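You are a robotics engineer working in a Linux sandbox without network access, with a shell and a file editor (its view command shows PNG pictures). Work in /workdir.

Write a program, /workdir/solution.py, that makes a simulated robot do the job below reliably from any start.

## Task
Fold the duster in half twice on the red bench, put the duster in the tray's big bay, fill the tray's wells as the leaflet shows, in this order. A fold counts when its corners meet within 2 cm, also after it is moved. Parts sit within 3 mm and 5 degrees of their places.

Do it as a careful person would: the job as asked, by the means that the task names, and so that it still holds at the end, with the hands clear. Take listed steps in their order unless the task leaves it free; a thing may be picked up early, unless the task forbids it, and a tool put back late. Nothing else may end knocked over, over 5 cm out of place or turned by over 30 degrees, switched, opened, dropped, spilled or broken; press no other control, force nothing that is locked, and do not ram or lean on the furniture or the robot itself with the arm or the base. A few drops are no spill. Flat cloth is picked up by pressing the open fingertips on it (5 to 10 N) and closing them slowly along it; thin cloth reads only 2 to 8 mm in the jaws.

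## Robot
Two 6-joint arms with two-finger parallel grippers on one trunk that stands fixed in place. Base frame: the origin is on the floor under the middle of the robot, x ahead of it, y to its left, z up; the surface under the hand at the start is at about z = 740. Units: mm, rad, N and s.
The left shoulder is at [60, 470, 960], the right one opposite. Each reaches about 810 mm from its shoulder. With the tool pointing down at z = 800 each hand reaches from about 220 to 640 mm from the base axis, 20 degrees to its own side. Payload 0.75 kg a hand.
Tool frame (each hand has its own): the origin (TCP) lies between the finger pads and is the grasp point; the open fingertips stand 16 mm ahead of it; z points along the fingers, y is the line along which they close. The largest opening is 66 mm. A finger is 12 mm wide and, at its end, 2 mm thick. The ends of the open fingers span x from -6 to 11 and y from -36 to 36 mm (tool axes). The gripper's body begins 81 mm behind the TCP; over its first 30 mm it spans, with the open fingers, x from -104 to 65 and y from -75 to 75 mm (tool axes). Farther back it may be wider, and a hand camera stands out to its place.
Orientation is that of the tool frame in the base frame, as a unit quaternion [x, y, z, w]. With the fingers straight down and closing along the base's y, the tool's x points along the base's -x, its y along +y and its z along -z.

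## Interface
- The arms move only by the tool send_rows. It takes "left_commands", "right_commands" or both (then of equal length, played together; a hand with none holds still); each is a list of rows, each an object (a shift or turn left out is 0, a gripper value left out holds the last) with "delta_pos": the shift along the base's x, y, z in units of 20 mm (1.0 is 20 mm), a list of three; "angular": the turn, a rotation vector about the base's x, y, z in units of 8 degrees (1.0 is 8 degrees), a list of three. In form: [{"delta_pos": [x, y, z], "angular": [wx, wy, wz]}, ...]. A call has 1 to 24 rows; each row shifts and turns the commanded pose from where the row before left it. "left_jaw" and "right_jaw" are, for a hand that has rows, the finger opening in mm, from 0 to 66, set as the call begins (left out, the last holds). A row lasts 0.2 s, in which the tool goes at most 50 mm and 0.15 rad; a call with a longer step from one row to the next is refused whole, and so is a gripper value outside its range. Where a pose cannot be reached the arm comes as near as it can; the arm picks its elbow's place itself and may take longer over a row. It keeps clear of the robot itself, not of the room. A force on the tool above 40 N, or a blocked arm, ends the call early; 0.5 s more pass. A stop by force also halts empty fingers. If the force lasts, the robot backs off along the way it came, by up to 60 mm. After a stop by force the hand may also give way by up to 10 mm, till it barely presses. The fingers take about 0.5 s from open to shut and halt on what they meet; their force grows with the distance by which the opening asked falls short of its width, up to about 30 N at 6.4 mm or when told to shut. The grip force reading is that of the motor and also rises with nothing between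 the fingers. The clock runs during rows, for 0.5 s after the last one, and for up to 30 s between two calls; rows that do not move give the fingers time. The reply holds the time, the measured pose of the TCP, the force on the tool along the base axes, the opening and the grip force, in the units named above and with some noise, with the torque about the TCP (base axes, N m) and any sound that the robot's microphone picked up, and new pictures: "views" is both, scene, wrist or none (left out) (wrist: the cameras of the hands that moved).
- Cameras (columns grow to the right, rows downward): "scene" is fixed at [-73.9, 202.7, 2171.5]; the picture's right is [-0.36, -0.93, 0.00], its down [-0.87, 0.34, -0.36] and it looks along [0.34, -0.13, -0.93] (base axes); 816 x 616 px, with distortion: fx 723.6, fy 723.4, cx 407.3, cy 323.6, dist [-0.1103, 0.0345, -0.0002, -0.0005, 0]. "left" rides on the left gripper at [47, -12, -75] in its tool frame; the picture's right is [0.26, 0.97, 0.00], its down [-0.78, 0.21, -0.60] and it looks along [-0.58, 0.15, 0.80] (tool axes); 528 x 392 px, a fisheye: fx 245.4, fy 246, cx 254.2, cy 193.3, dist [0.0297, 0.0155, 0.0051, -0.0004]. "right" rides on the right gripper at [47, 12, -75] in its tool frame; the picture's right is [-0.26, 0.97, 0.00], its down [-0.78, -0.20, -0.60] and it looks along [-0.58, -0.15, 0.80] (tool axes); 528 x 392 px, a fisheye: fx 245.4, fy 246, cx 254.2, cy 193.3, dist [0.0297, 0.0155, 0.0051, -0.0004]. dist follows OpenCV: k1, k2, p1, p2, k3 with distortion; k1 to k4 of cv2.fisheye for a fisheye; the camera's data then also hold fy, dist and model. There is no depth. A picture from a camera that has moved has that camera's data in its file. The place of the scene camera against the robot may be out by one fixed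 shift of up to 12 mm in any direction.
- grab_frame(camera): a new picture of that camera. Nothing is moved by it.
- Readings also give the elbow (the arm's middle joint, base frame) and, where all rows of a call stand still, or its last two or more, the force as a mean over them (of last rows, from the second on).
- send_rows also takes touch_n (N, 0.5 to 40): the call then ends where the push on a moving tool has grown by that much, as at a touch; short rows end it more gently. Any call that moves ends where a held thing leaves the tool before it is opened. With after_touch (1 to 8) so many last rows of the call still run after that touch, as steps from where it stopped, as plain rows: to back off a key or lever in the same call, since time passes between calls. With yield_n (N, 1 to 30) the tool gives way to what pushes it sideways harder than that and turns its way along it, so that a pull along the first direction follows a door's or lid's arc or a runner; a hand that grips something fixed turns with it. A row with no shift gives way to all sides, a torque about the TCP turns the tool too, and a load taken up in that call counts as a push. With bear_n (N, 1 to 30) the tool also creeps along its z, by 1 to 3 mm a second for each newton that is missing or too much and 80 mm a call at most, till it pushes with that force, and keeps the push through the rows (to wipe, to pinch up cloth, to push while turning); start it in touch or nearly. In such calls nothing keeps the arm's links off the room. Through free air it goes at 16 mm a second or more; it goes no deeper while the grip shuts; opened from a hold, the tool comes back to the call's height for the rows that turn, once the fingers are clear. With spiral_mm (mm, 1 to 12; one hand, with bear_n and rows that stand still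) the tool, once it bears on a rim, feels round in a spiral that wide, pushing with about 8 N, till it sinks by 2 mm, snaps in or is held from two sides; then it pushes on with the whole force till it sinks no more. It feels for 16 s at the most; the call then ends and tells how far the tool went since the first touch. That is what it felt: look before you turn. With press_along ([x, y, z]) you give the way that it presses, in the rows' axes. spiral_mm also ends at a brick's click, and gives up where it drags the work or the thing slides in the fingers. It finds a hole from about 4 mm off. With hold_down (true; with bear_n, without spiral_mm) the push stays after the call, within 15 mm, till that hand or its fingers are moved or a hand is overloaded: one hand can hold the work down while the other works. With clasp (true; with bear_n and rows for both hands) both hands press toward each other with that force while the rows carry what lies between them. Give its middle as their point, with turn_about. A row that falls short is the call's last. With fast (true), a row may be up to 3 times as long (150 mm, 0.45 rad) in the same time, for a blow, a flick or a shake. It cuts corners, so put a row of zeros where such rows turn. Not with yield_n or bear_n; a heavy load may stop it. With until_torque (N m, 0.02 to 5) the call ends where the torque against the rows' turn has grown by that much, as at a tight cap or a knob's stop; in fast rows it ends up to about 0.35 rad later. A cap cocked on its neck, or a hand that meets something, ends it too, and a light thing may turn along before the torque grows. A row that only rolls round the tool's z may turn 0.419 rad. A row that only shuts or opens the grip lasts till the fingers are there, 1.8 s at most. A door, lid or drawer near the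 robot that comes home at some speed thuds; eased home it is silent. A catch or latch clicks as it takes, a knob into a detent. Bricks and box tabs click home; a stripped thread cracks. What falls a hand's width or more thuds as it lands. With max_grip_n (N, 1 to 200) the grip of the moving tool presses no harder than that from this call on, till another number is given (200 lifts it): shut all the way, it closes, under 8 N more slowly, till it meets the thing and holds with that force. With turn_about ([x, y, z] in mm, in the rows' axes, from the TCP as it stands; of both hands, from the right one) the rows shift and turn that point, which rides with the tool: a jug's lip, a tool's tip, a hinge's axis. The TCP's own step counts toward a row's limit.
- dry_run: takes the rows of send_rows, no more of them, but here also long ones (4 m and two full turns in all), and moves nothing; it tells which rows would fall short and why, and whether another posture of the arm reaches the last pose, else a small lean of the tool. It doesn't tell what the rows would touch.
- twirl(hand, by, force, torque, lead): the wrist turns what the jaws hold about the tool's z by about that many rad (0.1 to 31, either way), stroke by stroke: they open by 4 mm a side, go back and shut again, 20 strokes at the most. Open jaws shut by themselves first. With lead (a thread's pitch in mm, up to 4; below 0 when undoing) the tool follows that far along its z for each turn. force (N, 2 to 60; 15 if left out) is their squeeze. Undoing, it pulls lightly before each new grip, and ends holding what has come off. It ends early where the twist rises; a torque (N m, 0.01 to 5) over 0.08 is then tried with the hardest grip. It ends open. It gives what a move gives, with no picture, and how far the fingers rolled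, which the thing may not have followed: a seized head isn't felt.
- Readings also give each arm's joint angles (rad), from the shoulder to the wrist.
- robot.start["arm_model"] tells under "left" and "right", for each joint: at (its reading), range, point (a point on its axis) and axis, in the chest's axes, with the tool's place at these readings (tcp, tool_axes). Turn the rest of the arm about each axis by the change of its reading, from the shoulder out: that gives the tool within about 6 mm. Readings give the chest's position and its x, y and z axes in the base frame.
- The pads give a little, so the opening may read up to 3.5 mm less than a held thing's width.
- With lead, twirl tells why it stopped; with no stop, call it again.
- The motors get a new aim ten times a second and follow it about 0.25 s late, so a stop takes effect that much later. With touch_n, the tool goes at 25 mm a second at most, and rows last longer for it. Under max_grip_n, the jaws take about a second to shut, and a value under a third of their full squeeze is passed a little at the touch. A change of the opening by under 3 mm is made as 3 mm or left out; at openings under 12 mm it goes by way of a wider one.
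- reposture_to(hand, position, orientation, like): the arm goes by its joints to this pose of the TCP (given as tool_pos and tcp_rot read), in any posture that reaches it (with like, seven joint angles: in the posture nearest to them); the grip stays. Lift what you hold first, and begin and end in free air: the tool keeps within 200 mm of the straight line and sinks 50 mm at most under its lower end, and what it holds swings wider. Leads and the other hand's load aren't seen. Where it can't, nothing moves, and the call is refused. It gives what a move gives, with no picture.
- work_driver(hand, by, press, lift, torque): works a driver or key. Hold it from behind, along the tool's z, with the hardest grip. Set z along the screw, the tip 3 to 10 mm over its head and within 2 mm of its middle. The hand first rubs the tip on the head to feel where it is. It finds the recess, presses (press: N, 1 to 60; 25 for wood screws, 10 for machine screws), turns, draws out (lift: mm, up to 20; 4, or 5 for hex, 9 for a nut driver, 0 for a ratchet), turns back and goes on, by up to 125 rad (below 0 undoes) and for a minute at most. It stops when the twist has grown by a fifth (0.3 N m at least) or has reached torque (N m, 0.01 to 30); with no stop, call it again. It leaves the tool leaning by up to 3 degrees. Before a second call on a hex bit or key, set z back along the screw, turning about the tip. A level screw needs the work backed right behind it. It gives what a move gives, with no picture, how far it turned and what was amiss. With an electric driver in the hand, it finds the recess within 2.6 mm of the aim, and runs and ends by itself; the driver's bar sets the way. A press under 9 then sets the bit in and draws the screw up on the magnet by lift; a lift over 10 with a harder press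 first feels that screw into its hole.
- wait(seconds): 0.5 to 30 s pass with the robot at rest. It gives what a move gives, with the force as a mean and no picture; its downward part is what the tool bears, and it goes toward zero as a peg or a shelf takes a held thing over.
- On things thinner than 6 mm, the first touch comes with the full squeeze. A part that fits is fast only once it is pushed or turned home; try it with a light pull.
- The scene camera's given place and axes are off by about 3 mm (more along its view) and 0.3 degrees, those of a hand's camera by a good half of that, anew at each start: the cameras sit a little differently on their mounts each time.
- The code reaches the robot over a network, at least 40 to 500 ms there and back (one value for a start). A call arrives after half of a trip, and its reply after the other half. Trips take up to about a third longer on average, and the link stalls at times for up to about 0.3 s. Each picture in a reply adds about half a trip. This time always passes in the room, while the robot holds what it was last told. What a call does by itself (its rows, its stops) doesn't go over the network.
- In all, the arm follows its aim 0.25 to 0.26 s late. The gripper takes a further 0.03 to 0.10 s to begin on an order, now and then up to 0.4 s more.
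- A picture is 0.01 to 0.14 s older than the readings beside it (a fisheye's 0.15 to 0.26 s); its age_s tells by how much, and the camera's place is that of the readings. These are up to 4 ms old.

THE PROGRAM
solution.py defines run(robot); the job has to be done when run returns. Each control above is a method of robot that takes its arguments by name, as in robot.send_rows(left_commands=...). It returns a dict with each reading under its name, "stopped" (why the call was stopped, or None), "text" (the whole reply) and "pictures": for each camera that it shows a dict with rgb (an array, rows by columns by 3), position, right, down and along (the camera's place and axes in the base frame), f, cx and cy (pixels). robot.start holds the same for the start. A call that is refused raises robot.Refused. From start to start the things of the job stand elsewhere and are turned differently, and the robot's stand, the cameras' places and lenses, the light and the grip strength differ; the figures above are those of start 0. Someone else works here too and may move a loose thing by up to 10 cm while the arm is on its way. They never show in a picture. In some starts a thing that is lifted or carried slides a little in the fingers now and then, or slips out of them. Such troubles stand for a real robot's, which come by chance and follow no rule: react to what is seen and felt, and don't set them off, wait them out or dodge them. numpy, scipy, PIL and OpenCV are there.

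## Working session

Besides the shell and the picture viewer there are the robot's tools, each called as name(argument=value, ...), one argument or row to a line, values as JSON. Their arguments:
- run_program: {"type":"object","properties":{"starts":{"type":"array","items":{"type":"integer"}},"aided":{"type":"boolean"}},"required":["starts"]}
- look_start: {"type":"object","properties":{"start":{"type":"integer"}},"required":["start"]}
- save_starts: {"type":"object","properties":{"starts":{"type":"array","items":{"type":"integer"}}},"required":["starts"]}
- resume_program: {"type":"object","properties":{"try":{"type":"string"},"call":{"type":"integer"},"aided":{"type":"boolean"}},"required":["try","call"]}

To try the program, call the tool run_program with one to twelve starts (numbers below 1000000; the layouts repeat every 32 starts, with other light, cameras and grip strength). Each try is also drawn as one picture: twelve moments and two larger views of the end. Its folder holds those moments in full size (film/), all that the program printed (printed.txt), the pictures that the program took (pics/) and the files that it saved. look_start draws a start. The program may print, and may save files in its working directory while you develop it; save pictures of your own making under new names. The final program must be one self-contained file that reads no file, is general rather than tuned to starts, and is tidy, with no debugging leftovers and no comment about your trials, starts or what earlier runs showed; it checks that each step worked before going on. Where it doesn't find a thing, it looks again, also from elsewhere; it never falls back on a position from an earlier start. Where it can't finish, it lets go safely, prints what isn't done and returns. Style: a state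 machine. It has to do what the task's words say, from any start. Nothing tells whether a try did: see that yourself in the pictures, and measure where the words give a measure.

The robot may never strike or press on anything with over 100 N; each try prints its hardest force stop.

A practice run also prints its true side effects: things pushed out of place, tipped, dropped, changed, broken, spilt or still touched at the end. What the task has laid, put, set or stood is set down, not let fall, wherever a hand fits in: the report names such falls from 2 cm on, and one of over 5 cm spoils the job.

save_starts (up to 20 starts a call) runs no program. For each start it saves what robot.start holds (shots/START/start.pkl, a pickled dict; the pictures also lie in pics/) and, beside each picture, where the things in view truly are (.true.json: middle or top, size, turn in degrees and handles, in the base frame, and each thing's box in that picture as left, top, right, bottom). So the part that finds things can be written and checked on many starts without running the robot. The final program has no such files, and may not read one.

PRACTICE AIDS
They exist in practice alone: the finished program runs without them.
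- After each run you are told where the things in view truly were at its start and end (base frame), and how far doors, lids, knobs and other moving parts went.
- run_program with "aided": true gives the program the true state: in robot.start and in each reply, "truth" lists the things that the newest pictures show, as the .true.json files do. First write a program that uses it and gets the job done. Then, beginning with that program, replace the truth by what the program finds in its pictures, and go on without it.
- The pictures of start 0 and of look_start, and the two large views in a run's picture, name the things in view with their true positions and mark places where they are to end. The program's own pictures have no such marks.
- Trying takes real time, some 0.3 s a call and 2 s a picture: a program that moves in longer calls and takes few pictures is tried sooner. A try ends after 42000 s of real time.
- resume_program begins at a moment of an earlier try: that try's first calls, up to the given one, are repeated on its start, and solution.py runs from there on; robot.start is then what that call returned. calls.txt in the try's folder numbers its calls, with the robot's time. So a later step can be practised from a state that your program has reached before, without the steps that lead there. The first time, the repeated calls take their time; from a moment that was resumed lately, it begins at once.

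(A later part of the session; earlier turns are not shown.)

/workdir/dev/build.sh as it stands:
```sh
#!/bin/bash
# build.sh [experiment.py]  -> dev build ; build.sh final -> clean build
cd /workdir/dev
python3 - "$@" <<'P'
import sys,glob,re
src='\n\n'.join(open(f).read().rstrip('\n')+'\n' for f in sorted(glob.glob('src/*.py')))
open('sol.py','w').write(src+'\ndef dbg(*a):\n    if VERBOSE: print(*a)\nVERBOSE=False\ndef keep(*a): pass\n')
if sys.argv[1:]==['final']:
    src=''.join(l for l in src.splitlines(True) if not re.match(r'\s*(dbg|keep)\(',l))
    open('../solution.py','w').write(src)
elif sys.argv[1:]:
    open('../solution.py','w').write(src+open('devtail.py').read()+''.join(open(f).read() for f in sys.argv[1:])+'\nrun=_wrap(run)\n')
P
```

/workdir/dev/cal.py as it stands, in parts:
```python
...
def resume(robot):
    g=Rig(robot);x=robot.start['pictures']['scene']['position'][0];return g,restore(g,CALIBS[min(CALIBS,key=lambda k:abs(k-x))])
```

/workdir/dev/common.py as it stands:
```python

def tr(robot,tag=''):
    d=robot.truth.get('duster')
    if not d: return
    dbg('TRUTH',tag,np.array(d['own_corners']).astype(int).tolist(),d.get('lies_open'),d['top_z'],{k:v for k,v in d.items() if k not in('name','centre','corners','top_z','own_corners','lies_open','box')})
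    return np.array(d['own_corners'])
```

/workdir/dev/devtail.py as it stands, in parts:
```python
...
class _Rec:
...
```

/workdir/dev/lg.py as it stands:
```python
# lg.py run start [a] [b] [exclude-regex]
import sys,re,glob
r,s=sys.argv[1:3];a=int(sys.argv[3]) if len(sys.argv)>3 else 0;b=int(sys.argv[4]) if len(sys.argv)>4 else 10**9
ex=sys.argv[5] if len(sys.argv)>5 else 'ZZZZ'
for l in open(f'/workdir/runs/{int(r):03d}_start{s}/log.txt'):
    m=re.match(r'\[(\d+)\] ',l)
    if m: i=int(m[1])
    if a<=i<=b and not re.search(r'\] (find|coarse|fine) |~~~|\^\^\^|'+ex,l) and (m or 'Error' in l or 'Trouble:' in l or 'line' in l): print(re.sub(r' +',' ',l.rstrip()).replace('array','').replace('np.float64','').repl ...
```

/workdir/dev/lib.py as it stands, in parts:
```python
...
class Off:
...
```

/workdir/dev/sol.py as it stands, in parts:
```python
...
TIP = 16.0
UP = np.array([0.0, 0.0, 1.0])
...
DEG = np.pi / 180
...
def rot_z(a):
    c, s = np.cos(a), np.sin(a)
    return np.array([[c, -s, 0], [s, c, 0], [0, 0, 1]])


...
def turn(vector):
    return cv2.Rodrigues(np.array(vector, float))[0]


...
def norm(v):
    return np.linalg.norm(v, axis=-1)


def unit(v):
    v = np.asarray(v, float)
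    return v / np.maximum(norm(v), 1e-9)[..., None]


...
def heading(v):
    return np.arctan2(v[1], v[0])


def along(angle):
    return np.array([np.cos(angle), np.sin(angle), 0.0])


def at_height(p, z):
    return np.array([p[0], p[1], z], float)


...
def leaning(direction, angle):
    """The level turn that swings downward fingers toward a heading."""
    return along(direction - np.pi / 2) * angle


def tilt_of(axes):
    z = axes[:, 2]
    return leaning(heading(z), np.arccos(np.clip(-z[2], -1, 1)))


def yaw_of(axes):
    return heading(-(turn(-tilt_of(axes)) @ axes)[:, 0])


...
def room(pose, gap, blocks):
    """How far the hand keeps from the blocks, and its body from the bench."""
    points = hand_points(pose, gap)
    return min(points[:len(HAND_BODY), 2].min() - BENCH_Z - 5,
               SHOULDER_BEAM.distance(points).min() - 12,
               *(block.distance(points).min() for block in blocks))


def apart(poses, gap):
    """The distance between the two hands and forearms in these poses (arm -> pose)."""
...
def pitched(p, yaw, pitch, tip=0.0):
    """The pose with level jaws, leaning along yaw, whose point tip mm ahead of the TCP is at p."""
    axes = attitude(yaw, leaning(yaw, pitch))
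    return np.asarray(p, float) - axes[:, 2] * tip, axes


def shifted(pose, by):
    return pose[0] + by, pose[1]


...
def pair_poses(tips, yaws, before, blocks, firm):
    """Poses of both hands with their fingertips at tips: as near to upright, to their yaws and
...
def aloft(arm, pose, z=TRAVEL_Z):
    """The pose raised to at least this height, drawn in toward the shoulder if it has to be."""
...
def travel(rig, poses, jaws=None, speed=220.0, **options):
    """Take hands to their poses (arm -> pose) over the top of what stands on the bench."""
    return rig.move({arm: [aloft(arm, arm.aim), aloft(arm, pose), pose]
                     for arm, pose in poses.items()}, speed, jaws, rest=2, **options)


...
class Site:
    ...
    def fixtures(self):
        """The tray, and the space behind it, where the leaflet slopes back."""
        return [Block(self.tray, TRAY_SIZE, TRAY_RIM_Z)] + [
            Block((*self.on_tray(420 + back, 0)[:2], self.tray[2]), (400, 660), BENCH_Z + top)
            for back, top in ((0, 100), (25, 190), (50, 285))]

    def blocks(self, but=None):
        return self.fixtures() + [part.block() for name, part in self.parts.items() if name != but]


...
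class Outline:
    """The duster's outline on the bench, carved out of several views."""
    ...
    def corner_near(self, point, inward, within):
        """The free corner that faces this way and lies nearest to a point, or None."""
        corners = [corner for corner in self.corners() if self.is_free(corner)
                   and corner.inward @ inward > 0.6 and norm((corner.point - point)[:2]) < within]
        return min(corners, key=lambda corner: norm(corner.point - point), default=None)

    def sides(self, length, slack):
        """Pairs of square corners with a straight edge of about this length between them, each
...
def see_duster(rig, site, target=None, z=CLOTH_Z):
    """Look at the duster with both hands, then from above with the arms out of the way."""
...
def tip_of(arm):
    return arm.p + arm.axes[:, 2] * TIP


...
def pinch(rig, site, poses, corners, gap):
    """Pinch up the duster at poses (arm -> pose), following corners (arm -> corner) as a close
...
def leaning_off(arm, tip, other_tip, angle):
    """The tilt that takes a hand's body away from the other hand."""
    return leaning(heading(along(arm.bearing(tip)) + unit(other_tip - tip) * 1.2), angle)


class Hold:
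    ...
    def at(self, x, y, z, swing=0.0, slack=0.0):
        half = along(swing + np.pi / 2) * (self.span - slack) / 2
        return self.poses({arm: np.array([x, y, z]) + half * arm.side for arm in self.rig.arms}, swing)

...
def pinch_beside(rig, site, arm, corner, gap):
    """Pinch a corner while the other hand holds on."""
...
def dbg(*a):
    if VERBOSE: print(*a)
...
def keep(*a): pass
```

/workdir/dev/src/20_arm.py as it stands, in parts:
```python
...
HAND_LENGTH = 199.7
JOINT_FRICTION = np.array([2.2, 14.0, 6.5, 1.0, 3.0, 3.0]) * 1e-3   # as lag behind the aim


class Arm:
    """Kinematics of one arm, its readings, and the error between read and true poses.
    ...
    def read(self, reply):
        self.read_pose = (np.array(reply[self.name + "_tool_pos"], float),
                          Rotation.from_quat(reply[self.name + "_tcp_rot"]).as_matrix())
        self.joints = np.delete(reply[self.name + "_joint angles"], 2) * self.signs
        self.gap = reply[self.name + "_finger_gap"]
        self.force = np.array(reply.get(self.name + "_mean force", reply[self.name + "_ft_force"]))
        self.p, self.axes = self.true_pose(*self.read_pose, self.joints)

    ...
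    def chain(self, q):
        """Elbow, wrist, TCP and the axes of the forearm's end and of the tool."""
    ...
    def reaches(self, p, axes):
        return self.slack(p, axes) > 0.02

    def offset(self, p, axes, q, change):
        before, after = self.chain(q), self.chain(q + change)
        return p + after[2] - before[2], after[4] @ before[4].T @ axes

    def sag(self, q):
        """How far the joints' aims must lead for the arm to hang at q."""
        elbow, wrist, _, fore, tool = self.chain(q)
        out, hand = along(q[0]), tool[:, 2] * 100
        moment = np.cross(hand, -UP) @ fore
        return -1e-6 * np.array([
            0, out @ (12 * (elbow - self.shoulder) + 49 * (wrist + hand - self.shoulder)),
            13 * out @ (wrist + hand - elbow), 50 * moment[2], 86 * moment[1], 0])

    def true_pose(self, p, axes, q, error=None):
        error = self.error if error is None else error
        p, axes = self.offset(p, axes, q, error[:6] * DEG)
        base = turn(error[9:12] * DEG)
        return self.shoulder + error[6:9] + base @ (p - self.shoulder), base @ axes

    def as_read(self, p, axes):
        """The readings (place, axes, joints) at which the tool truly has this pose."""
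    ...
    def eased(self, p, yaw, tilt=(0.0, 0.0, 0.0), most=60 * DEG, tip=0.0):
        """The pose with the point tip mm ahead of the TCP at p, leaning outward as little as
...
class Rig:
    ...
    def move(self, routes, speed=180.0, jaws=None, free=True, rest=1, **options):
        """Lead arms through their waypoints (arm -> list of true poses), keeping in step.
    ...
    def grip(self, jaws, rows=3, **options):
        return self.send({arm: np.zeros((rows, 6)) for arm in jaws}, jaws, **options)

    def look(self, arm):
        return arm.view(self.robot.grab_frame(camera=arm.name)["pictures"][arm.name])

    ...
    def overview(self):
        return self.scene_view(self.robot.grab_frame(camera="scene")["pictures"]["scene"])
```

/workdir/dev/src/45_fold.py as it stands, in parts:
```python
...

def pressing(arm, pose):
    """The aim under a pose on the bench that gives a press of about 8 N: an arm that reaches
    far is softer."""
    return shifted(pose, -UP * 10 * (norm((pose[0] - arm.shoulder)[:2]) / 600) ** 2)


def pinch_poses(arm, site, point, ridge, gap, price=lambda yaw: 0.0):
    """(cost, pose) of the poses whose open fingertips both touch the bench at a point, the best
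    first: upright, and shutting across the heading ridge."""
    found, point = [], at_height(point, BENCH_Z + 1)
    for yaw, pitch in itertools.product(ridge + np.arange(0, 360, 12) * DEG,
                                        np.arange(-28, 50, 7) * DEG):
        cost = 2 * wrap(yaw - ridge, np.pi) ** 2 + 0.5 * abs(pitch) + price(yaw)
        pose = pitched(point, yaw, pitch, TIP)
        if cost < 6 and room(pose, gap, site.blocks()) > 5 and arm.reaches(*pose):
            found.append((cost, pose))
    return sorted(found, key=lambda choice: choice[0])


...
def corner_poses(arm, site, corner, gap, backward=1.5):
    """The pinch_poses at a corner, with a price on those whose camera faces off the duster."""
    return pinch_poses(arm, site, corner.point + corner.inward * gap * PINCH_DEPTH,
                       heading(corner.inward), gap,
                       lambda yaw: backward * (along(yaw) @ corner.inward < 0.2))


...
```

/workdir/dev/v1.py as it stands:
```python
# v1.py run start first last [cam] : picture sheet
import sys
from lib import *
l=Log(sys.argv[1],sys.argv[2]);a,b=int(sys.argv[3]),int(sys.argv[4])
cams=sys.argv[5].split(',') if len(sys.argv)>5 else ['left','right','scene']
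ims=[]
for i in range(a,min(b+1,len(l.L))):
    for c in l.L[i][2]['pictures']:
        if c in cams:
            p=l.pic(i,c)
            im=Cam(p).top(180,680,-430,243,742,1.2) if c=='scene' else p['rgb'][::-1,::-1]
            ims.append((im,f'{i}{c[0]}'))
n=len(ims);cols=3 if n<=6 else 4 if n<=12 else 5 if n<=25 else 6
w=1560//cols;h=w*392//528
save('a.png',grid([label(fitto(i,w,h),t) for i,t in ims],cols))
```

View /workdir/tmp/a.png

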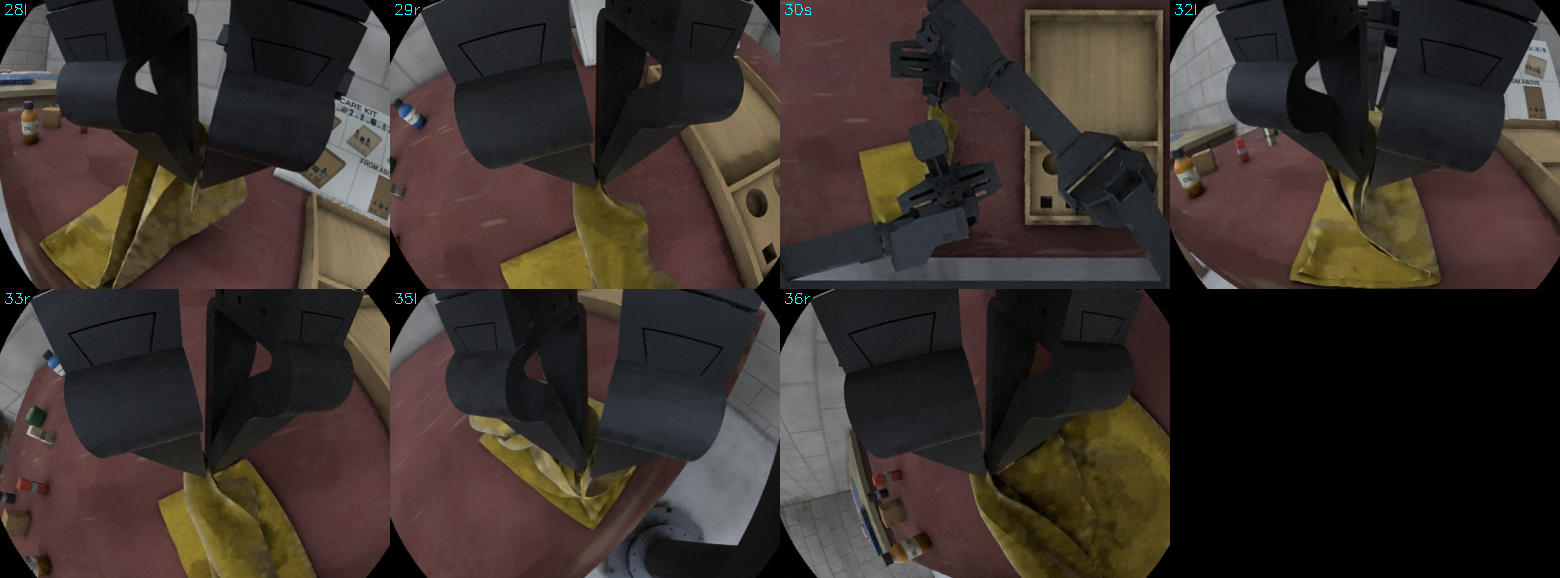

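```bash
cd /workdir/dev; for a in "14 1" "14 24" "18 26" "18 21" "18 2" "18 5" "18 10" "18 12" "18 15" "18 28" "18 31"; do python3 lg.py $a 2>/dev/null | grep -E "pressed \[\('.*\(\(\[|placed|TRUTH released|free corners|STRIP" | awk '/STRIP/{exit} {a[NR]=$0} END{for(i=1;i<=NR;i++) if(a[i]~/ placed \[\(/){print a[i-1];print a[i];print a[i+1];print a[i+2]}}' | sed "s/^/$a /" | cut -c1-150; done
```

```text
14 1 [184] free corners [(([336.6,189.4,742. ]),89),(([ 322.4,-118.3,742. ]),81)]
14 1 [188] placed [([348.1,170. ,743.7]),([339.3,-99.5,744.7])] [0,0] ['','']
14 1 [188] TRUTH placed [[326,-123,741],[345,186,741],[348,178,756],[327,-119,753]] 0.46 [13. 17.]
14 1 [192] TRUTH released [[325,-125,741],[345,187,741],[338,177,746],[330,-123,742]] 0.47 [ 5. 13.]
14 24 [250] free corners [(([319.4,159.3,742. ]),77),(([ 348. ,-145.4,742. ]),91)]
14 24 [254] placed [([336.4,142.8,742.9]),([ 360.8,-124.6,743.7])] [0,0] ['','']
14 24 [254] TRUTH placed [[359,-148,751],[356,-154,741],[326,150,741],[340,144,745]] 0.45 [12. 16.]
14 24 [258] TRUTH released [[353,-146,750],[356,-154,742],[321,147,741],[333,148,743]] 0.46 [12. 12.]
18 26 [176] free corners [(([302.1,191.1,742. ]),95),(([ 333.7,-114.4,742. ]),98)]
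18 26 [180] placed [([316.4,171.5,746.2]),([344.7,-95.4,746. ])] [0,0] ['','']
18 26 [180] TRUTH placed [[296,192,741],[301,184,755],[331,-111,760],[331,-112,742]] 0.48 [17. 18.]
18 26 [185] TRUTH released [[284,184,741],[289,179,742],[329,-110,745],[331,-113,741]] 0.49 [7. 5.]
18 21 [235] free corners [(([312.2,195. ,742. ]),82),(([ 355.8,-111.3,742. ]),95)]
18 21 [239] placed [([331. ,179. ,744.4]),([369.3,-88.6,745.1])] [0,0] ['','']
18 21 [239] TRUTH placed [[301,196,744],[350,-109,749],[357,-96,764],[312,191,757]] 0.47 [18. 21.]
18 21 [244] TRUTH released [[313,213,741],[333,-97,750],[328,-86,754],[318,202,751]] 0.47 [16. 13.]
18 10 [143] free corners [(([288.2,207.5,742. ]),87),(([ 316. ,-100.9,742. ]),98)]
18 10 [147] placed [([303. ,188.2,746.9]),([328.5,-83.4,745.9])] [0,0] ['','']
18 10 [147] TRUTH placed [[283,204,744],[299,192,768],[321,-94,759],[317,-101,741]] 0.46 [31. 20.]
18 10 [152] TRUTH released [[282,197,743],[285,200,746],[308,-95,749],[332,-114,741]] 0.47 [ 5. 32.]
```

```bash
cd /workdir/dev; cat > exp13.py <<'E'

def prep(g,site,o):
    L,R=g.arms
    S=o.sides(150,30);S.sort(key=lambda s:s[1].point[1])
    (_,D,E),(_,B,A)=S[0],S[-1]
    if D.point[1]>-95: return o
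    pinch(g,site,{L:pitched(at_height(B.point+[-10,-4,0],741),0,0,TIP)},{L:B},32)
    t=tip_of(L);e=np.array([475,t[1]-70-D.point[1],750.])
    g.move({L:[pitched(e,0,0,TIP)]},speed=40);g.grip({L:20},rows=4);g.move({L:[shifted(L.aim,UP*60)]})
    o=see_duster(g,site);dbg('CALL',_Rec.n);return o
def rolled(p,yaw,pitch,roll):
    p,A=pitched(p,yaw,pitch);A=turn(along(yaw)*roll)@A;return p-A[:,2]*TIP,A
def run(robot):
    g,site=resume(robot);L,R=g.arms
    o=prep(g,site,see_duster(g,site))
    S=o.sides(150,30);S.sort(key=lambda s:s[1].point[1])
    (_,D,E),(_,B,A)=S[0],S[-1]
    u=unit(A.point+B.point-D.point-E.point);v=np.cross(u,UP);h0=heading(v)
    P=pinch(g,site,{R:rolled(at_height(E.point-v*12+u*7,741),h0,0,4*DEG)},{R:E},30)
    tip=tip_of(R)
    asides=(R.eased(tip-UP*8,h0,leaning_off(R,tip,D.point,lean*DEG),tip=TIP) for lean in (35,30,25))
    g.move({R:[next(p for p in asides if p and room(p,0,site.blocks())>5)]})
    if MODE=='hem':
        pose=next(p for p in (rolled(at_height(D.point+v*22+u*12,741),h0,t*DEG,5*DEG) for t in range(10,50,4)) if L.reaches(*p) and apart({L:p,R:R.aim},40)>20)
        P.update(pinch(g,site,{L:pose},{L:D},38))
    else: P.update(pinch_beside(g,site,L,D,54))
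    s={a:at_height(tip_of(a),740) for a in g.arms};y0=yaw_of(L.axes);y1=h0 if MODE=='hem' else h0-45*DEG
    def poses(tips,f): return pair_poses(tips,{L:y0+(y1-y0)*f,R:h0},{a:a.aim for a in g.arms},site.fixtures(),[R] if MODE=='hem' else [L])
    def go(tips,f,speed=80):
        p=poses(tips,f);g.move({a:[p[a]] for a in p},speed,rest=2);V={a:g.look(a) for a in g.arms};keep('truth',f'{L.gap} {tip_of(L).round()} {[(round(yaw_of(a.axes)/DEG),round(heading(a.axes[:,2])/DEG),round(norm(tilt_of(a.axes))/DEG)) for a in g.arms]}');return V
    drag=A.point[1]-70
    go({a:s[a]-u*(drag-60)*.6+UP*50 for a in s},.15)
    go({a:s[a]-u*(drag-70)+UP*120 for a in s},.3)
    V=go({a:s[a]+u*(150-drag)+UP*120 for a in s},.5)
    C=tr(robot);a2=C[np.argsort(C[:,2])[:2]].mean(0)
    w=unit(at_height(a2-(D.point-u*drag),0))
    def over(back,h):
        off=-v*22+u*10 if MODE=='hem' else rot_z(yaw_of(L.axes))@P[L].offset*.8
        return {L:at_height(a2-off-w*back,740+h),R:at_height(a2+B.point-A.point-v*12-w*(back+8),740+h)}
    go(over(70,95),.75);go(over(20,50),1);go(over(0,22),1,50);go(over(0,11),1,40)
    g.grip({L:20,R:20},rows=4);g.look(L);keep('truth','open');g.move({a:[aloft(a,shifted(a.aim,UP*25-a.aim[1][:,2]*35),0)] for a in g.arms},speed=80,rest=2);g.look(L);g.look(R)
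    o=see_duster(g,site)
MODE='hem'
E
./build.sh common.py cal.py exp13.py
```

```text
(no output)
```

resume_program(
  try="018_start26",
  call=190,
  aided=true,
)

```text
start 26: the program ran to its end; ended at 479 s after 68 calls; force stops 0; side effects: none; picture: runs/024_start26/film.png
truly, at the start (base frame, mm): duster middle [457.0, 16.0, 755.0], its own corners [[454.0, 121.0, 741.0], [462.0, 9.0, 741.0], [518.0, -122.0, 744.0], [423.0, 57.0, 741.0]], 24% lying open; red bench top [590.0, 0.0, 740.0], turned -90.0 degrees; tray's big bay top [531.0, -305.0, 748.0], turned -90.0 degrees; oil bottle middle [310.0, 277.0, 785.0], turned -172.0 degrees; beeswax tin middle [637.0, 425.0, 758.0], turned -25.0 degrees; soap bottle middle [734.0, 329.0, 785.0], turned 58.0 degrees; red filler stick middle [385.0, 264.0, 768.0], turned -122.0 degrees; cream filler stick middle [552.0, 263.0, 768.0], turned -63.0 degrees; cork rubber middle [392.0, 422.0, 765.0], turned -34.0 degrees; wooden kit tray middle [468.0, -305.0, 756.0], turned -90.0 degrees
truly, at the end (base frame, mm): duster middle [432.0, -36.0, 747.0], its own corners [[325.0, 64.0, 741.0], [324.0, 59.0, 743.0], [399.0, -45.0, 768.0], [481.0, -110.0, 741.0]], 34% lying open; red bench top [590.0, 0.0, 740.0], turned -90.0 degrees; tray's big bay top [531.0, -305.0, 748.0], turned -90.0 degrees; oil bottle middle [320.0, 342.0, 785.0], turned -159.0 degrees; beeswax tin middle [637.0, 425.0, 758.0], turned -25.0 degrees; soap bottle middle [734.0, 329.0, 785.0], turned 58.0 degrees; black filler stick middle [449.0, 508.0, 768.0], turned 47.0 degrees; red filler stick middle [457.0, 343.0, 768.0], turned -109.0 degrees; cream filler stick middle [558.0, 343.0, 768.0],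 turned -13.0 degrees; cork rubber middle [392.0, 422.0, 765.0], turned -34.0 degrees; wooden kit tray middle [468.0, -305.0, 756.0], turned -90.0 degrees
```

```bash
cd /workdir/dev; python3 lg.py 24 26 12; python3 v1.py 24 26 19 100
```

```text
[12] pinched [1.9] ['']
[12] TRUTH pinched [[284,200,741],[286,197,742],[337,-104,747],[338,-106,741]] 0.49 [4. 6.]
[20] see 0.52 [158.6 320.3] [(343,-50,94),(484,-51,99),(489,265,93),(339,263,94)]
[20] TRUTH [[332,264,741],[333,260,743],[340,-46,748],[341,-49,741]] 0.50 [5. 8.]
[20] CALL 22
[22] close look right [4.3 1.8 0. ] 98
[24] pressed [('r',0,4,([1.2,1.8,1. ]),([-13.,-12.,14.]),(([13.8,2.3]),-131))]
[27] pinched [1.9] ['']
[27] TRUTH pinched [[344,250,741],[345,246,743],[341,-60,746],[354,-62,741]] 0.48 [ 5. 14.]
[30] close look left [ 3. -11.8 0. ] 98
[32] pressed [('l',-2,31,([-0.9,-3.1,3.9]),([-11.,17.,16.]),(([21.2,-8.7]),-46))]
[35] pinched [1.7] ['']
[35] TRUTH pinched [[335,236,741],[335,231,743],[349,-46,758],[356,-68,741]] 0.46 [ 5. 29.]
[38] TRUTH 1.7 [ 367. -130. 797.] [(-2,-56,24),(-1,140,40)] [[321,153,741],[321,148,743],[354,-123,807],[365,-153,741]] 0.46 [5.]
[41] TRUTH 1.7 [ 365. -170. 849.] [(-2,-40,40),(0,127,11)] [[326,68,741],[325,63,743],[349,-163,855],[454,-167,747]] 0.39 [5.]
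[44] TRUTH 1.7 [366. -95. 865.] [(1,-40,40),(1,120,12)] [[325,64,741],[325,58,743],[350,-88,871],[475,-130,741]] 0.33 [6.]
[44] TRUTH [[325,64,741],[325,58,743],[350,-88,871],[475,-130,741]] 0.33 884.00 {}
[47] TRUTH 1.7 [ 405. -112. 848.] [(0,-40,40),(1,122,13)] [[325,64,741],[325,58,743],[389,-105,854],[475,-130,741]] 0.36 [6.]
[50] TRUTH 1.7 [418. -62. 790.] [(-1,-10,38),(-2,79,13)] [[325,64,741],[325,58,743],[401,-58,795],[478,-126,741]] 0.35 [6.]
[53] TRUTH 1.7 [422. -43. 763.] [(0,-9,39),(-2,79,20)] [[325,63,741],[325,58,743],[405,-40,767],[482,-108,741]] 0.34 [5.]
[56] TRUTH 1.7 [422. -43. 750.] [(-2,-8,41),(-5,71,19)] [[325,63,741],[325,58,743],[405,-39,754],[482,-109,741]] 0.34 [5.]
[58] TRUTH open [[325,63,741],[325,58,743],[398,-40,758],[482,-110,741]] 0.34 [5.]
[66] see 0.35 [187.3 239. ] [(446,-149,95),(554,-76,85),(482,79,98),(330,62,94)]
[66] TRUTH [[325,64,741],[324,59,743],[399,-45,768],[481,-110,741]] 0.34 [5.]
```

View /workdir/tmp/a.png

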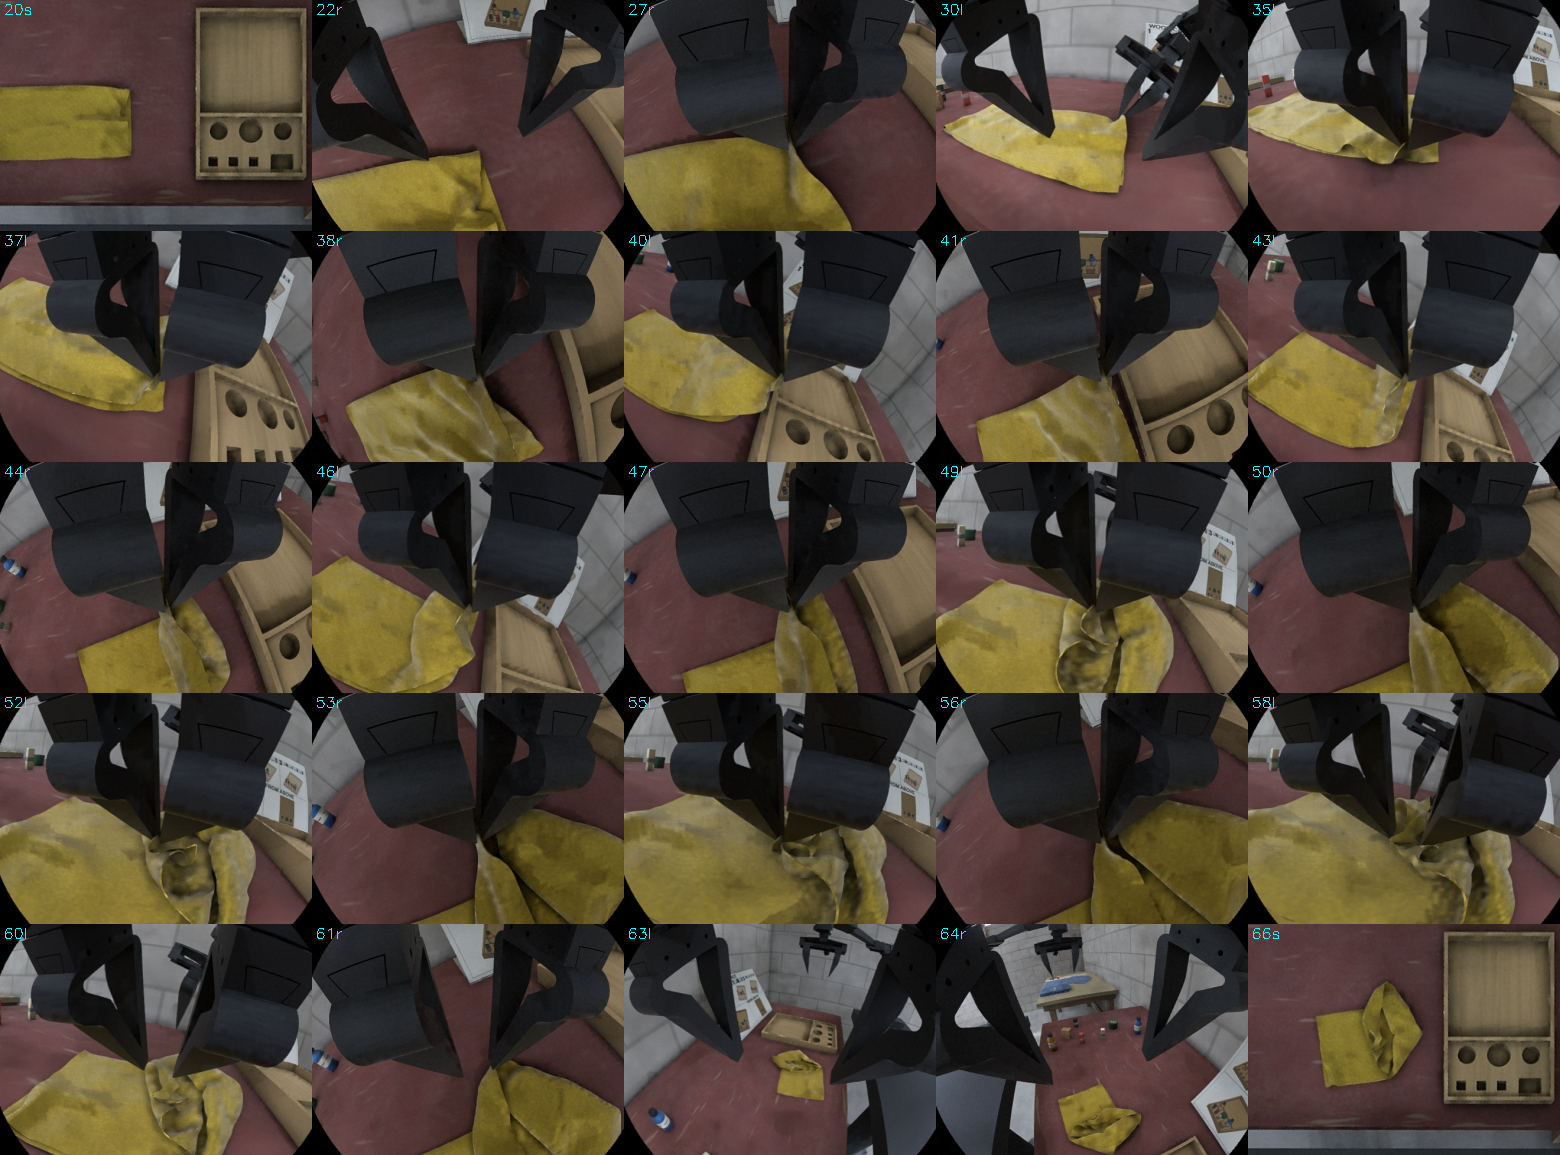

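```bash
cd /workdir/dev; wc -l ../runs/024_start26/calls.txt; sed -n '1,2p;190,191p;210,215p' ../runs/024_start26/calls.txt | cut -c1-110; cat > exp13.py <<'E'

def grab(g,site,o):
    L,R=g.arms
    S=o.sides(150,30);S.sort(key=lambda s:s[1].point[1])
    (_,D,E),(_,B,A)=S[0],S[-1]
    u=unit(A.point+B.point-D.point-E.point);v=np.cross(u,UP);h0=heading(v)
    P=pinch_beside(g,site,L,D,58)
    tip=tip_of(L)-UP*8
    asides=(L.eased(tip,yaw_of(L.axes)-20*DEG,leaning(-50*DEG,lean*DEG),tip=TIP) for lean in (42,38,34,30,25))
    g.move({L:[next(p for p in asides if p and room(p,0,site.blocks())>5)]})
    P.update(pinch(g,site,{R:pitched(at_height(E.point-v*12+u*6,741),h0,-12*DEG,TIP)},{R:E},30))
    return A,B,D,E,u,v,h0,P
def run(robot):
    g,site=resume(robot);L,R=g.arms
    A,B,D,E,u,v,h0,P=grab(g,site,see_duster(g,site));dbg('CALL',_Rec.n)
    s={a:at_height(tip_of(a),740) for a in g.arms};y0=yaw_of(L.axes);y1=h0-45*DEG
    def poses(tips,f): return pair_poses(tips,{L:y0+(y1-y0)*f,R:h0},{a:a.aim for a in g.arms},site.fixtures(),[L])
    def go(tips,f,speed=80):
        p=poses(tips,f);g.move({a:[p[a]] for a in p},speed,rest=2);g.look(L if MODE=='twist' else R);keep('truth',f'{L.gap} {tip_of(L).round()} {[(round(yaw_of(a.axes)/DEG),round(heading(a.axes[:,2])/DEG),round(norm(tilt_of(a.axes))/DEG)) for a in g.arms]}')
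    if MODE=='twist':
        drag=A.point[1]-70
        go({a:s[a]-u*(drag-60)*.6+UP*50 for a in s},0)
        go({a:s[a]-u*(drag-70)+UP*120 for a in s},.2)
        go({a:s[a]+u*(150-drag)+UP*120 for a in s},.4)
        w=u;f=1
    else:
        for d,h in((-10,120),(20,230),(70,330),(0,330),(20,290),(80,210),(160,150),(260,110),(170,115)): go({a:s[a]+u*d+UP*h for a in s},0)
        w=-u;f=-.2
    g.overview();C=tr(robot);a2=C[np.argsort(C[:,2])[:2]].mean(0)
    def over(back,h):
        off=rot_z(yaw_of(L.axes))@P[L].offset*.8
        return {L:at_height(a2-off-w*back,740+h),R:at_height(a2+B.point-A.point-v*12-w*(back+8),740+h)}
    go(over(70,95),.7*f);go(over(20,50),f);go(over(0,22),f,50);go(over(0,11),f,40)
    g.grip({L:20,R:20},rows=4);g.look(L);keep('truth','open');g.move({a:[aloft(a,shifted(a.aim,UP*25-a.aim[1][:,2]*35),0)] for a in g.arms},speed=80,rest=2);g.look(L);g.look(R)
    o=see_duster(g,site)
MODE='twist'
E
./build.sh common.py cal.py exp13.py
```

```text
258 ../runs/024_start26/calls.txt
1 2.5 s send_rows
2 2.9 s grab_frame
190 374.7 s grab_frame
191 375.2 s grab_frame
210 408.6 s grab_frame
211 413.0 s send_rows
212 413.3 s grab_frame
213 418.1 s send_rows
214 418.4 s grab_frame
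215 420.0 s send_rows
```

resume_program(
  try="024_start26",
  call=210,
  aided=true,
)

```text
start 26: the program ran to its end; ended at 444 s after 22 calls; force stops 0; side effects: care cloth is still touched; picture: runs/025_start26/film.png
truly, at the start (base frame, mm): duster middle [457.0, 16.0, 755.0], its own corners [[454.0, 121.0, 741.0], [462.0, 9.0, 741.0], [518.0, -122.0, 744.0], [423.0, 57.0, 741.0]], 24% lying open; red bench top [590.0, 0.0, 740.0], turned -90.0 degrees; tray's big bay top [531.0, -305.0, 748.0], turned -90.0 degrees; oil bottle middle [310.0, 277.0, 785.0], turned -172.0 degrees; beeswax tin middle [637.0, 425.0, 758.0], turned -25.0 degrees; soap bottle middle [734.0, 329.0, 785.0], turned 58.0 degrees; red filler stick middle [385.0, 264.0, 768.0], turned -122.0 degrees; cream filler stick middle [552.0, 263.0, 768.0], turned -63.0 degrees; cork rubber middle [392.0, 422.0, 765.0], turned -34.0 degrees; wooden kit tray middle [468.0, -305.0, 756.0], turned -90.0 degrees
truly, at the end (base frame, mm): duster middle [411.0, 96.0, 743.0], its own corners [[318.0, 238.0, 741.0], [320.0, 234.0, 743.0], [334.0, -33.0, 757.0], [359.0, -66.0, 741.0]], 49% lying open; red bench top [590.0, 0.0, 740.0], turned -90.0 degrees; tray's big bay top [531.0, -305.0, 748.0], turned -90.0 degrees; oil bottle middle [320.0, 342.0, 785.0], turned -159.0 degrees; beeswax tin middle [637.0, 425.0, 758.0], turned -25.0 degrees; soap bottle middle [734.0, 329.0, 785.0], turned 58.0 degrees; black filler stick middle [449.0, 508.0, 768.0], turned 47.0 degrees; red filler stick middle [457.0, 343.0, 768.0], turned -109.0 degrees; cream filler stick middle [558.0, 343.0, 768.0], turned -13.0 degrees; cork rubber middle [392.0, 422.0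, 765.0], turned -34.0 degrees; wooden kit tray middle [468.0, -305.0, 756.0], turned -90.0 degrees; kit leaflet middle [810.0, -304.0, 873.0], turned -92.0 degrees
m.name} hand does not hold the duster")
<run_path>.Trouble: the right hand does not hold the duster
```

```bash
cd /workdir/dev; python3 lg.py 25 26 5; python3 v1.py 25 26 6 100
```

```text
[5] see 0.52 [160. 321.4] [(343,-50,99),(485,-51,96),(490,265,103),(338,263,90)]
[5] TRUTH [[332,264,741],[333,260,743],[340,-46,748],[341,-49,741]] 0.50 [5. 8.]
[7] close look left [ 2. -1.4 0. ] 96
[9] pressed [('l',44,0,([ 0.3,-2.5,-0.6]),([-2.,2.,15.]),(([24.3,-3.4]),-3))]
[12] pinched [1.7] ['']
[12] TRUTH pinched [[318,238,741],[320,234,743],[344,-46,767],[359,-66,741]] 0.49 [ 5. 36.]
[15] close look right [15.2 -6.6 0. ] 94
[16] >> right hand out of reach,approached as far as the arm can: row 1 (row 1: joint 2 at its end (1 is at the shoulder); short by 16.0 mm and 0.017 rad)
[17] >> right hand out of reach,approached as far as the arm can: row 1 (row 1: joint 2 at its end (1 is at the shoulder); short by 5.0 mm and 0.0 rad)
[17] pressed [('r',0,11,([-23.5,-12.7,46. ]),([-3.,-3.,2.]),(([21.7,28.7]),-138))]
[19] >> right hand out of reach,approached as far as the arm can: row 1 (row 1: joint 2 at its end (1 is at the shoulder); short by 11.0 mm and 0.017 rad)
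[20] pinched [0.0] ['']
[20] TRUTH pinched [[318,238,741],[320,234,743],[334,-33,757],[359,-66,741]] 0.49 [ 5. 44.]
[20] Traceback (most recent call last):
 File "solution.py",line 2066,in run
 File "solution.py",line 2106,in run
 File "solution.py",line 2102,in grab
 File "solution.py",line 1182,in pinch
 File "solution.py",line 1141,in check_holding
<run_path>.Trouble: the right hand does not hold the duster
```

View /workdir/tmp/a.png

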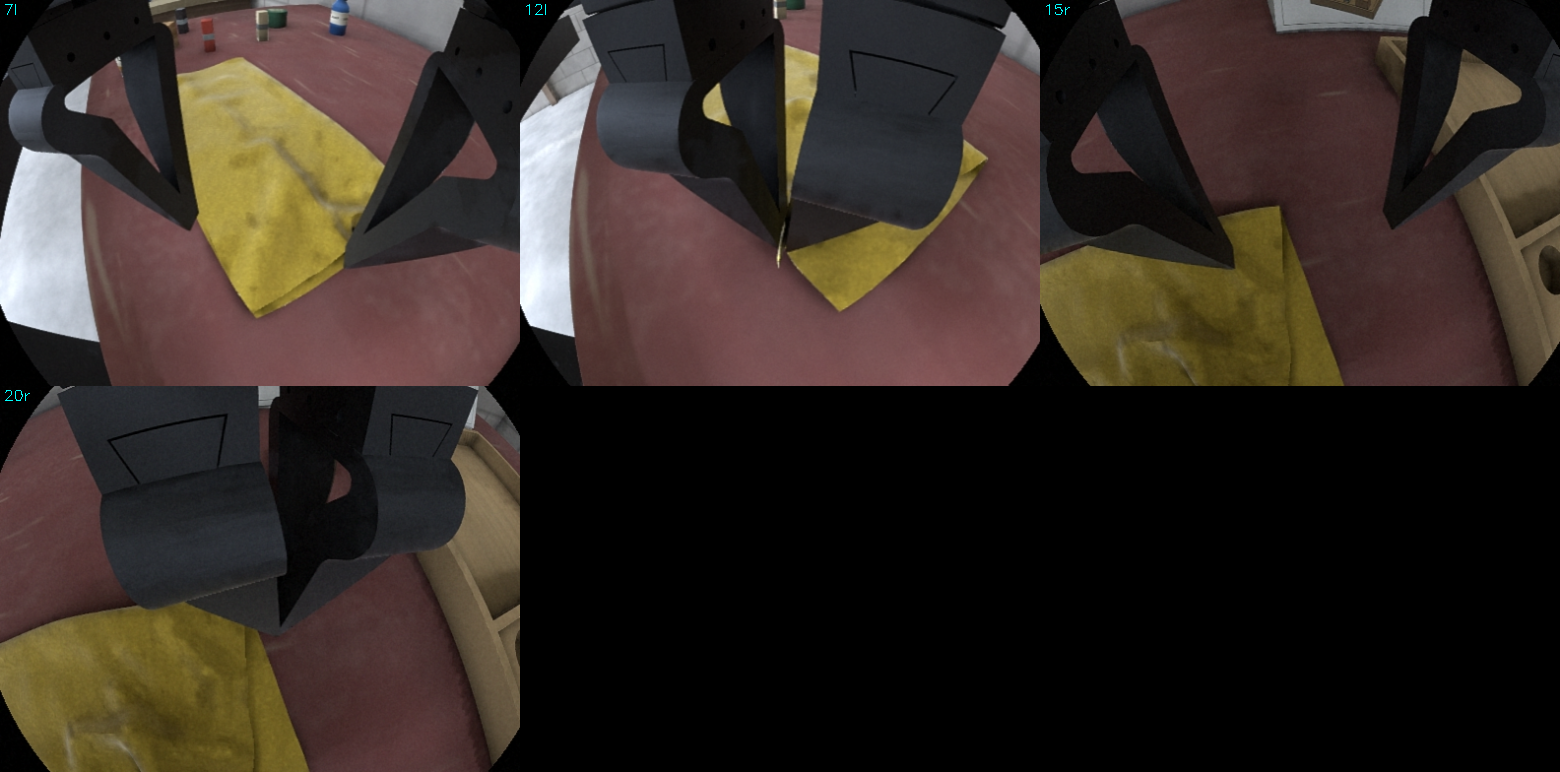

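```bash
cd /workdir/dev; cat > q2.py <<'E'
from lib import *
from sol import *
for run,i,h in((20,10,'left'),(22,17,'left'),(23,17,'left'),(25,9,'left'),(21,11,'left'),(24,32,'left'),(24,24,'right')):
    o=Off(run,26,18);a=getattr(o.rig,h)
    for k in (-1,0,1,2):
        o.at(i+k);r=o.l.L[i+k][2]
        print(run,k,'roll %.1f'%(a.axes[2,1]/DEG),tip_of(a).round(1),a.force.round(),(np.array(r[h+'_torque'])@a.axes).round(2),a.gap,r['t'])
E
python3 q2.py
```

```text
20 -1 roll -0.0 [305.8 166.2 760.1] [ 1. -1.  3.] [-0.1   0.16  0.  ] 50.0 396.6
20 0 roll -0.1 [307.3 167.4 740.4] [-1.  0. 12.] [-0.12  0.16 -0.05] 50.0 398.2
20 1 roll -0.2 [309.6 167.5 740.4] [ 0. -1. 12.] [-0.05  0.17 -0.05] 2.7 405.0
20 2 roll 0.1 [305.7 171.5 756.4] [ 0.  1. -4.] [ 0.04 -0.16  0.04] 2.7 406.4
22 -1 roll -0.1 [ 348.5 -115.1  758.9] [-6. 10.  3.] [ 0.13  0.13 -0.03] 50.0 406.9
22 0 roll -0.8 [ 351.8 -118.8  741.4] [-7.  9.  9.] [ 0.08 -0.11  0.09] 49.8 408.5
22 1 roll -1.4 [ 359.5 -118.1  741.8] [ 2. -0.  6.] [-0.06 -0.09  0.04] 2.3 415.3
22 2 roll 0.5 [ 354.2 -107.7  750.8] [ 11. -11.  -3.] [-0.08 -0.06 -0.04] 2.3 416.8
23 -1 roll 0.2 [ 346.4 -115.2  759.1] [-6. 10.  2.] [ 0.15  0.08 -0.02] 50.0 407.2
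23 0 roll -0.7 [ 350.1 -118.7  741.3] [-6.  8. 10.] [-0.   -0.01  0.08] 49.6 408.8
23 1 roll -1.0 [ 356.7 -117.4  741.8] [-5.  9.  8.] [ 0.15  0.15 -0.02] 2.7 415.6
23 2 roll 0.5 [ 352.4 -108.7  750. ] [ 8. -9. -4.] [0.19 0.09 0.01] 2.7 417.1
25 -1 roll 0.3 [362.5 -34.6 758.3] [-6. 10.  1.] [-0.15  0.01 -0.07] 57.8 424.3
25 0 roll -0.4 [363.9 -36.2 740.4] [-2.  2. 15.] [-0.64 -0.05  0.03] 58.4 425.9
25 1 roll -1.3 [365.3 -38.8 740.3] [ 3. -6. 14.] [-0.18 -0.06 -0.02] 1.9 428.5
25 2 roll 1.1 [361.1 -31.7 749. ] [-0.  0. -3.] [ 0.13  0.03 -0.01] 1.7 429.9
21 -1 roll -0.2 [343.2 184.  759.9] [ 2. -1.  3.] [-0.14  0.05 -0.01] 35.9 398.0
21 0 roll -0.3 [344.3 183.9 740.7] [-4.  4. 12.] [0.06 0.17 0.01] 35.7 399.7
21 1 roll -0.4 [345.7 183.2 740.7] [-3.  2. 13.] [-0.12  0.12  0.04] 1.5 401.9
21 2 roll 0.4 [342.7 186.  756.3] [ 0. -0. -4.] [ 0.16 -0.08 -0.01] 1.5 403.3
24 -1 roll 5.1 [366.1 -52.2 758.5] [-4. 11.  2.] [ 0.16  0.   -0.01] 37.8 434.5
24 0 roll 4.7 [367.4 -53.9 744.9] [-11.  17.  16.] [-0.02  0.23  0.09] 36.1 436.1
24 1 roll 3.9 [369.4 -57.3 744.6] [-6. 10. 12.] [-0.1   0.07  0.02] 1.9 438.3
24 2 roll 6.0 [365.7 -48.9 750.2] [  5. -11.  -3.] [ 0.13 -0.08  0.03] 1.7 439.7
24 -1 roll 4.0 [476.5 -43.1 758.7] [-8. -7.  2.] [ 0.05  0.14 -0.03] 29.8 420.0
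24 0 roll 4.2 [478.3 -41.1 742. ] [-13. -12.  14.] [0.37 0.31 0.07] 31.1 421.7
24 1 roll 5.2 [484.7 -37.9 744.1] [-1. -2. 11.] [ 0.04  0.13 -0.02] 3.1 423.9
24 2 roll 3.4 [477.5 -44.8 751.8] [ 2.  3. -2.] [-0.11 -0.04  0.03] 1.9 425.4
```

```bash
cd /workdir/dev; python3 - <<'E'
p='src/45_fold.py';s=open(p).read()
a=s.index('def pressing(');b=s.index('def pinch_poses(')
s=s[:a]+'''def pressing(arm, pose, force=8.0):
    """The aim at which the soft joints press a hand on the bench in this very pose."""
    q = arm.as_read(*pose)[2]
    return arm.offset(*pose, q, -arm.give(q, HAND_LENGTH + TIP) * force)


'''+s[b:]
open(p,'w').write(s)
p='src/20_arm.py';s=open(p).read()
a=s.index('    def sag(');b=s.index('    def true_pose(')
s=s[:a]+'''    def give(self, q, lever):
        """How far the joints yield to one newton that pushes the hand up, lever mm from the wrist."""
        elbow, wrist, _, fore, tool = self.chain(q)
        out, hand = along(q[0]), tool[:, 2] * lever
        moment = np.cross(hand, -UP) @ fore
        return -JOINT_SOFTNESS * [0, out @ (wrist + hand - self.shoulder), out @ (wrist + hand - elbow),
                                  moment[2], moment[1], 0]

    def sag(self, q):
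        """How far the joints' aims must lead for the arm to hang at q."""
        lead = self.give(q, 100) * HAND_WEIGHT
        lead[1] -= JOINT_SOFTNESS[1] * ELBOW_WEIGHT * along(q[0]) @ (self.chain(q)[0] - self.shoulder)
        return lead

'''+s[b:]
s=s.replace("as lag behind the aim\n","as lag behind the aim\nJOINT_SOFTNESS = np.array([0, 3.27, 0.87, 3.33, 5.73, 0]) * 1e-6      # per N mm\nHAND_WEIGHT, ELBOW_WEIGHT = 15.0, 3.67\n")
open(p,'w').write(s)
E
cat > exp14.py <<'E'

def run(robot):
    g,site=resume(robot);L,R=g.arms
    o=see_duster(g,site)
    S=o.sides(150,30);S.sort(key=lambda s:s[1].point[1])
    (_,D,E),(_,B,A)=S[0],S[-1]
    K={L:A,R:D}
    def tq(a): return (np.array(robot.last[a.name+'_torque'])@a.axes)[0]
    # roll probe on the bare bench
    base={L:pitched([300,330-70,741],-45*DEG,0,TIP),R:pitched([310,-120,741],45*DEG,0,TIP)}
    base[L]=pitched([285,150,741],0,0,TIP)
    travel(g,{a:shifted(p,UP*25) for a,p in base.items()},jaws={L:56,R:56})
    for r in (-2,-1,-.5,0,.5,1,2):
        P={a:(p[0],turn(along(yaw_of(p[1]))*r*DEG)@p[1]) for a,p in base.items()}
        g.move({a:[shifted(p,UP*22),shifted(p,UP*10)] for a,p in P.items()},rest=2);t0={a:tq(a) for a in P}
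        g.move({a:[pressing(a,p)] for a,p in P.items()},speed=50,free=False,rest=2)
        dbg('roll',r,*['%s %.2f tq %.2f F %.0f z %.1f'%(a.name,a.axes[2,1]/DEG,tq(a)-t0[a],a.force[2],tip_of(a)[2]) for a in P])
    for gap in (56,50,50):
        P={a:corner_poses(a,site,K[a],gap)[0][1] for a in K}
        pinch(g,site,P,K,gap)
        g.move({a:[shifted(P[a],UP*40)] for a in P},speed=60);[g.look(a) for a in P];keep('truth','up')
        g.move({a:[shifted(P[a],UP*5-K[a].inward*4)] for a in P},speed=60)
        g.grip({L:24,R:24},rows=4);g.move({a:[shifted(P[a],UP*60)] for a in P},speed=60,jaws=None);g.grip({L:66,R:66})
        K={a:Outline([g.look(a)],site).corner_near(K[a].point,K[a].inward,40) for a in K};keep('truth','down')
E
./build.sh common.py cal.py exp14.py
```

```text
(no output)
```

resume_program(
  try="024_start26",
  call=210,
  aided=true,
)

```text
start 26: the program ran to its end; ended at 534 s after 76 calls; force stops 0; side effects: none; picture: runs/026_start26/film.png
truly, at the start (base frame, mm): duster middle [457.0, 16.0, 755.0], its own corners [[454.0, 121.0, 741.0], [462.0, 9.0, 741.0], [518.0, -122.0, 744.0], [423.0, 57.0, 741.0]], 24% lying open; red bench top [590.0, 0.0, 740.0], turned -90.0 degrees; tray's big bay top [531.0, -305.0, 748.0], turned -90.0 degrees; oil bottle middle [310.0, 277.0, 785.0], turned -172.0 degrees; beeswax tin middle [637.0, 425.0, 758.0], turned -25.0 degrees; soap bottle middle [734.0, 329.0, 785.0], turned 58.0 degrees; red filler stick middle [385.0, 264.0, 768.0], turned -122.0 degrees; cream filler stick middle [552.0, 263.0, 768.0], turned -63.0 degrees; cork rubber middle [392.0, 422.0, 765.0], turned -34.0 degrees; wooden kit tray middle [468.0, -305.0, 756.0], turned -90.0 degrees
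truly, at the end (base frame, mm): duster middle [399.0, 105.0, 745.0], its own corners [[320.0, 235.0, 761.0], [334.0, 244.0, 745.0], [329.0, -47.0, 752.0], [333.0, -39.0, 741.0]], 45% lying open; red bench top [590.0, 0.0, 740.0], turned -90.0 degrees; tray's big bay top [531.0, -305.0, 748.0], turned -90.0 degrees; oil bottle middle [320.0, 342.0, 785.0], turned -159.0 degrees; beeswax tin middle [637.0, 425.0, 758.0], turned -25.0 degrees; soap bottle middle [734.0, 329.0, 785.0], turned 58.0 degrees; black filler stick middle [449.0, 508.0, 768.0], turned 47.0 degrees; red filler stick middle [457.0, 343.0, 768.0], turned -109.0 degrees; cream filler stick middle [558.0, 343.0, 768.0], turned -13.0 degrees; cork rubber middle [392.0, 422.0, 765.0], turned -34.0 degrees; wooden kit tray middle [468.0, -305.0, 756.0], turned -90.0 degrees
```

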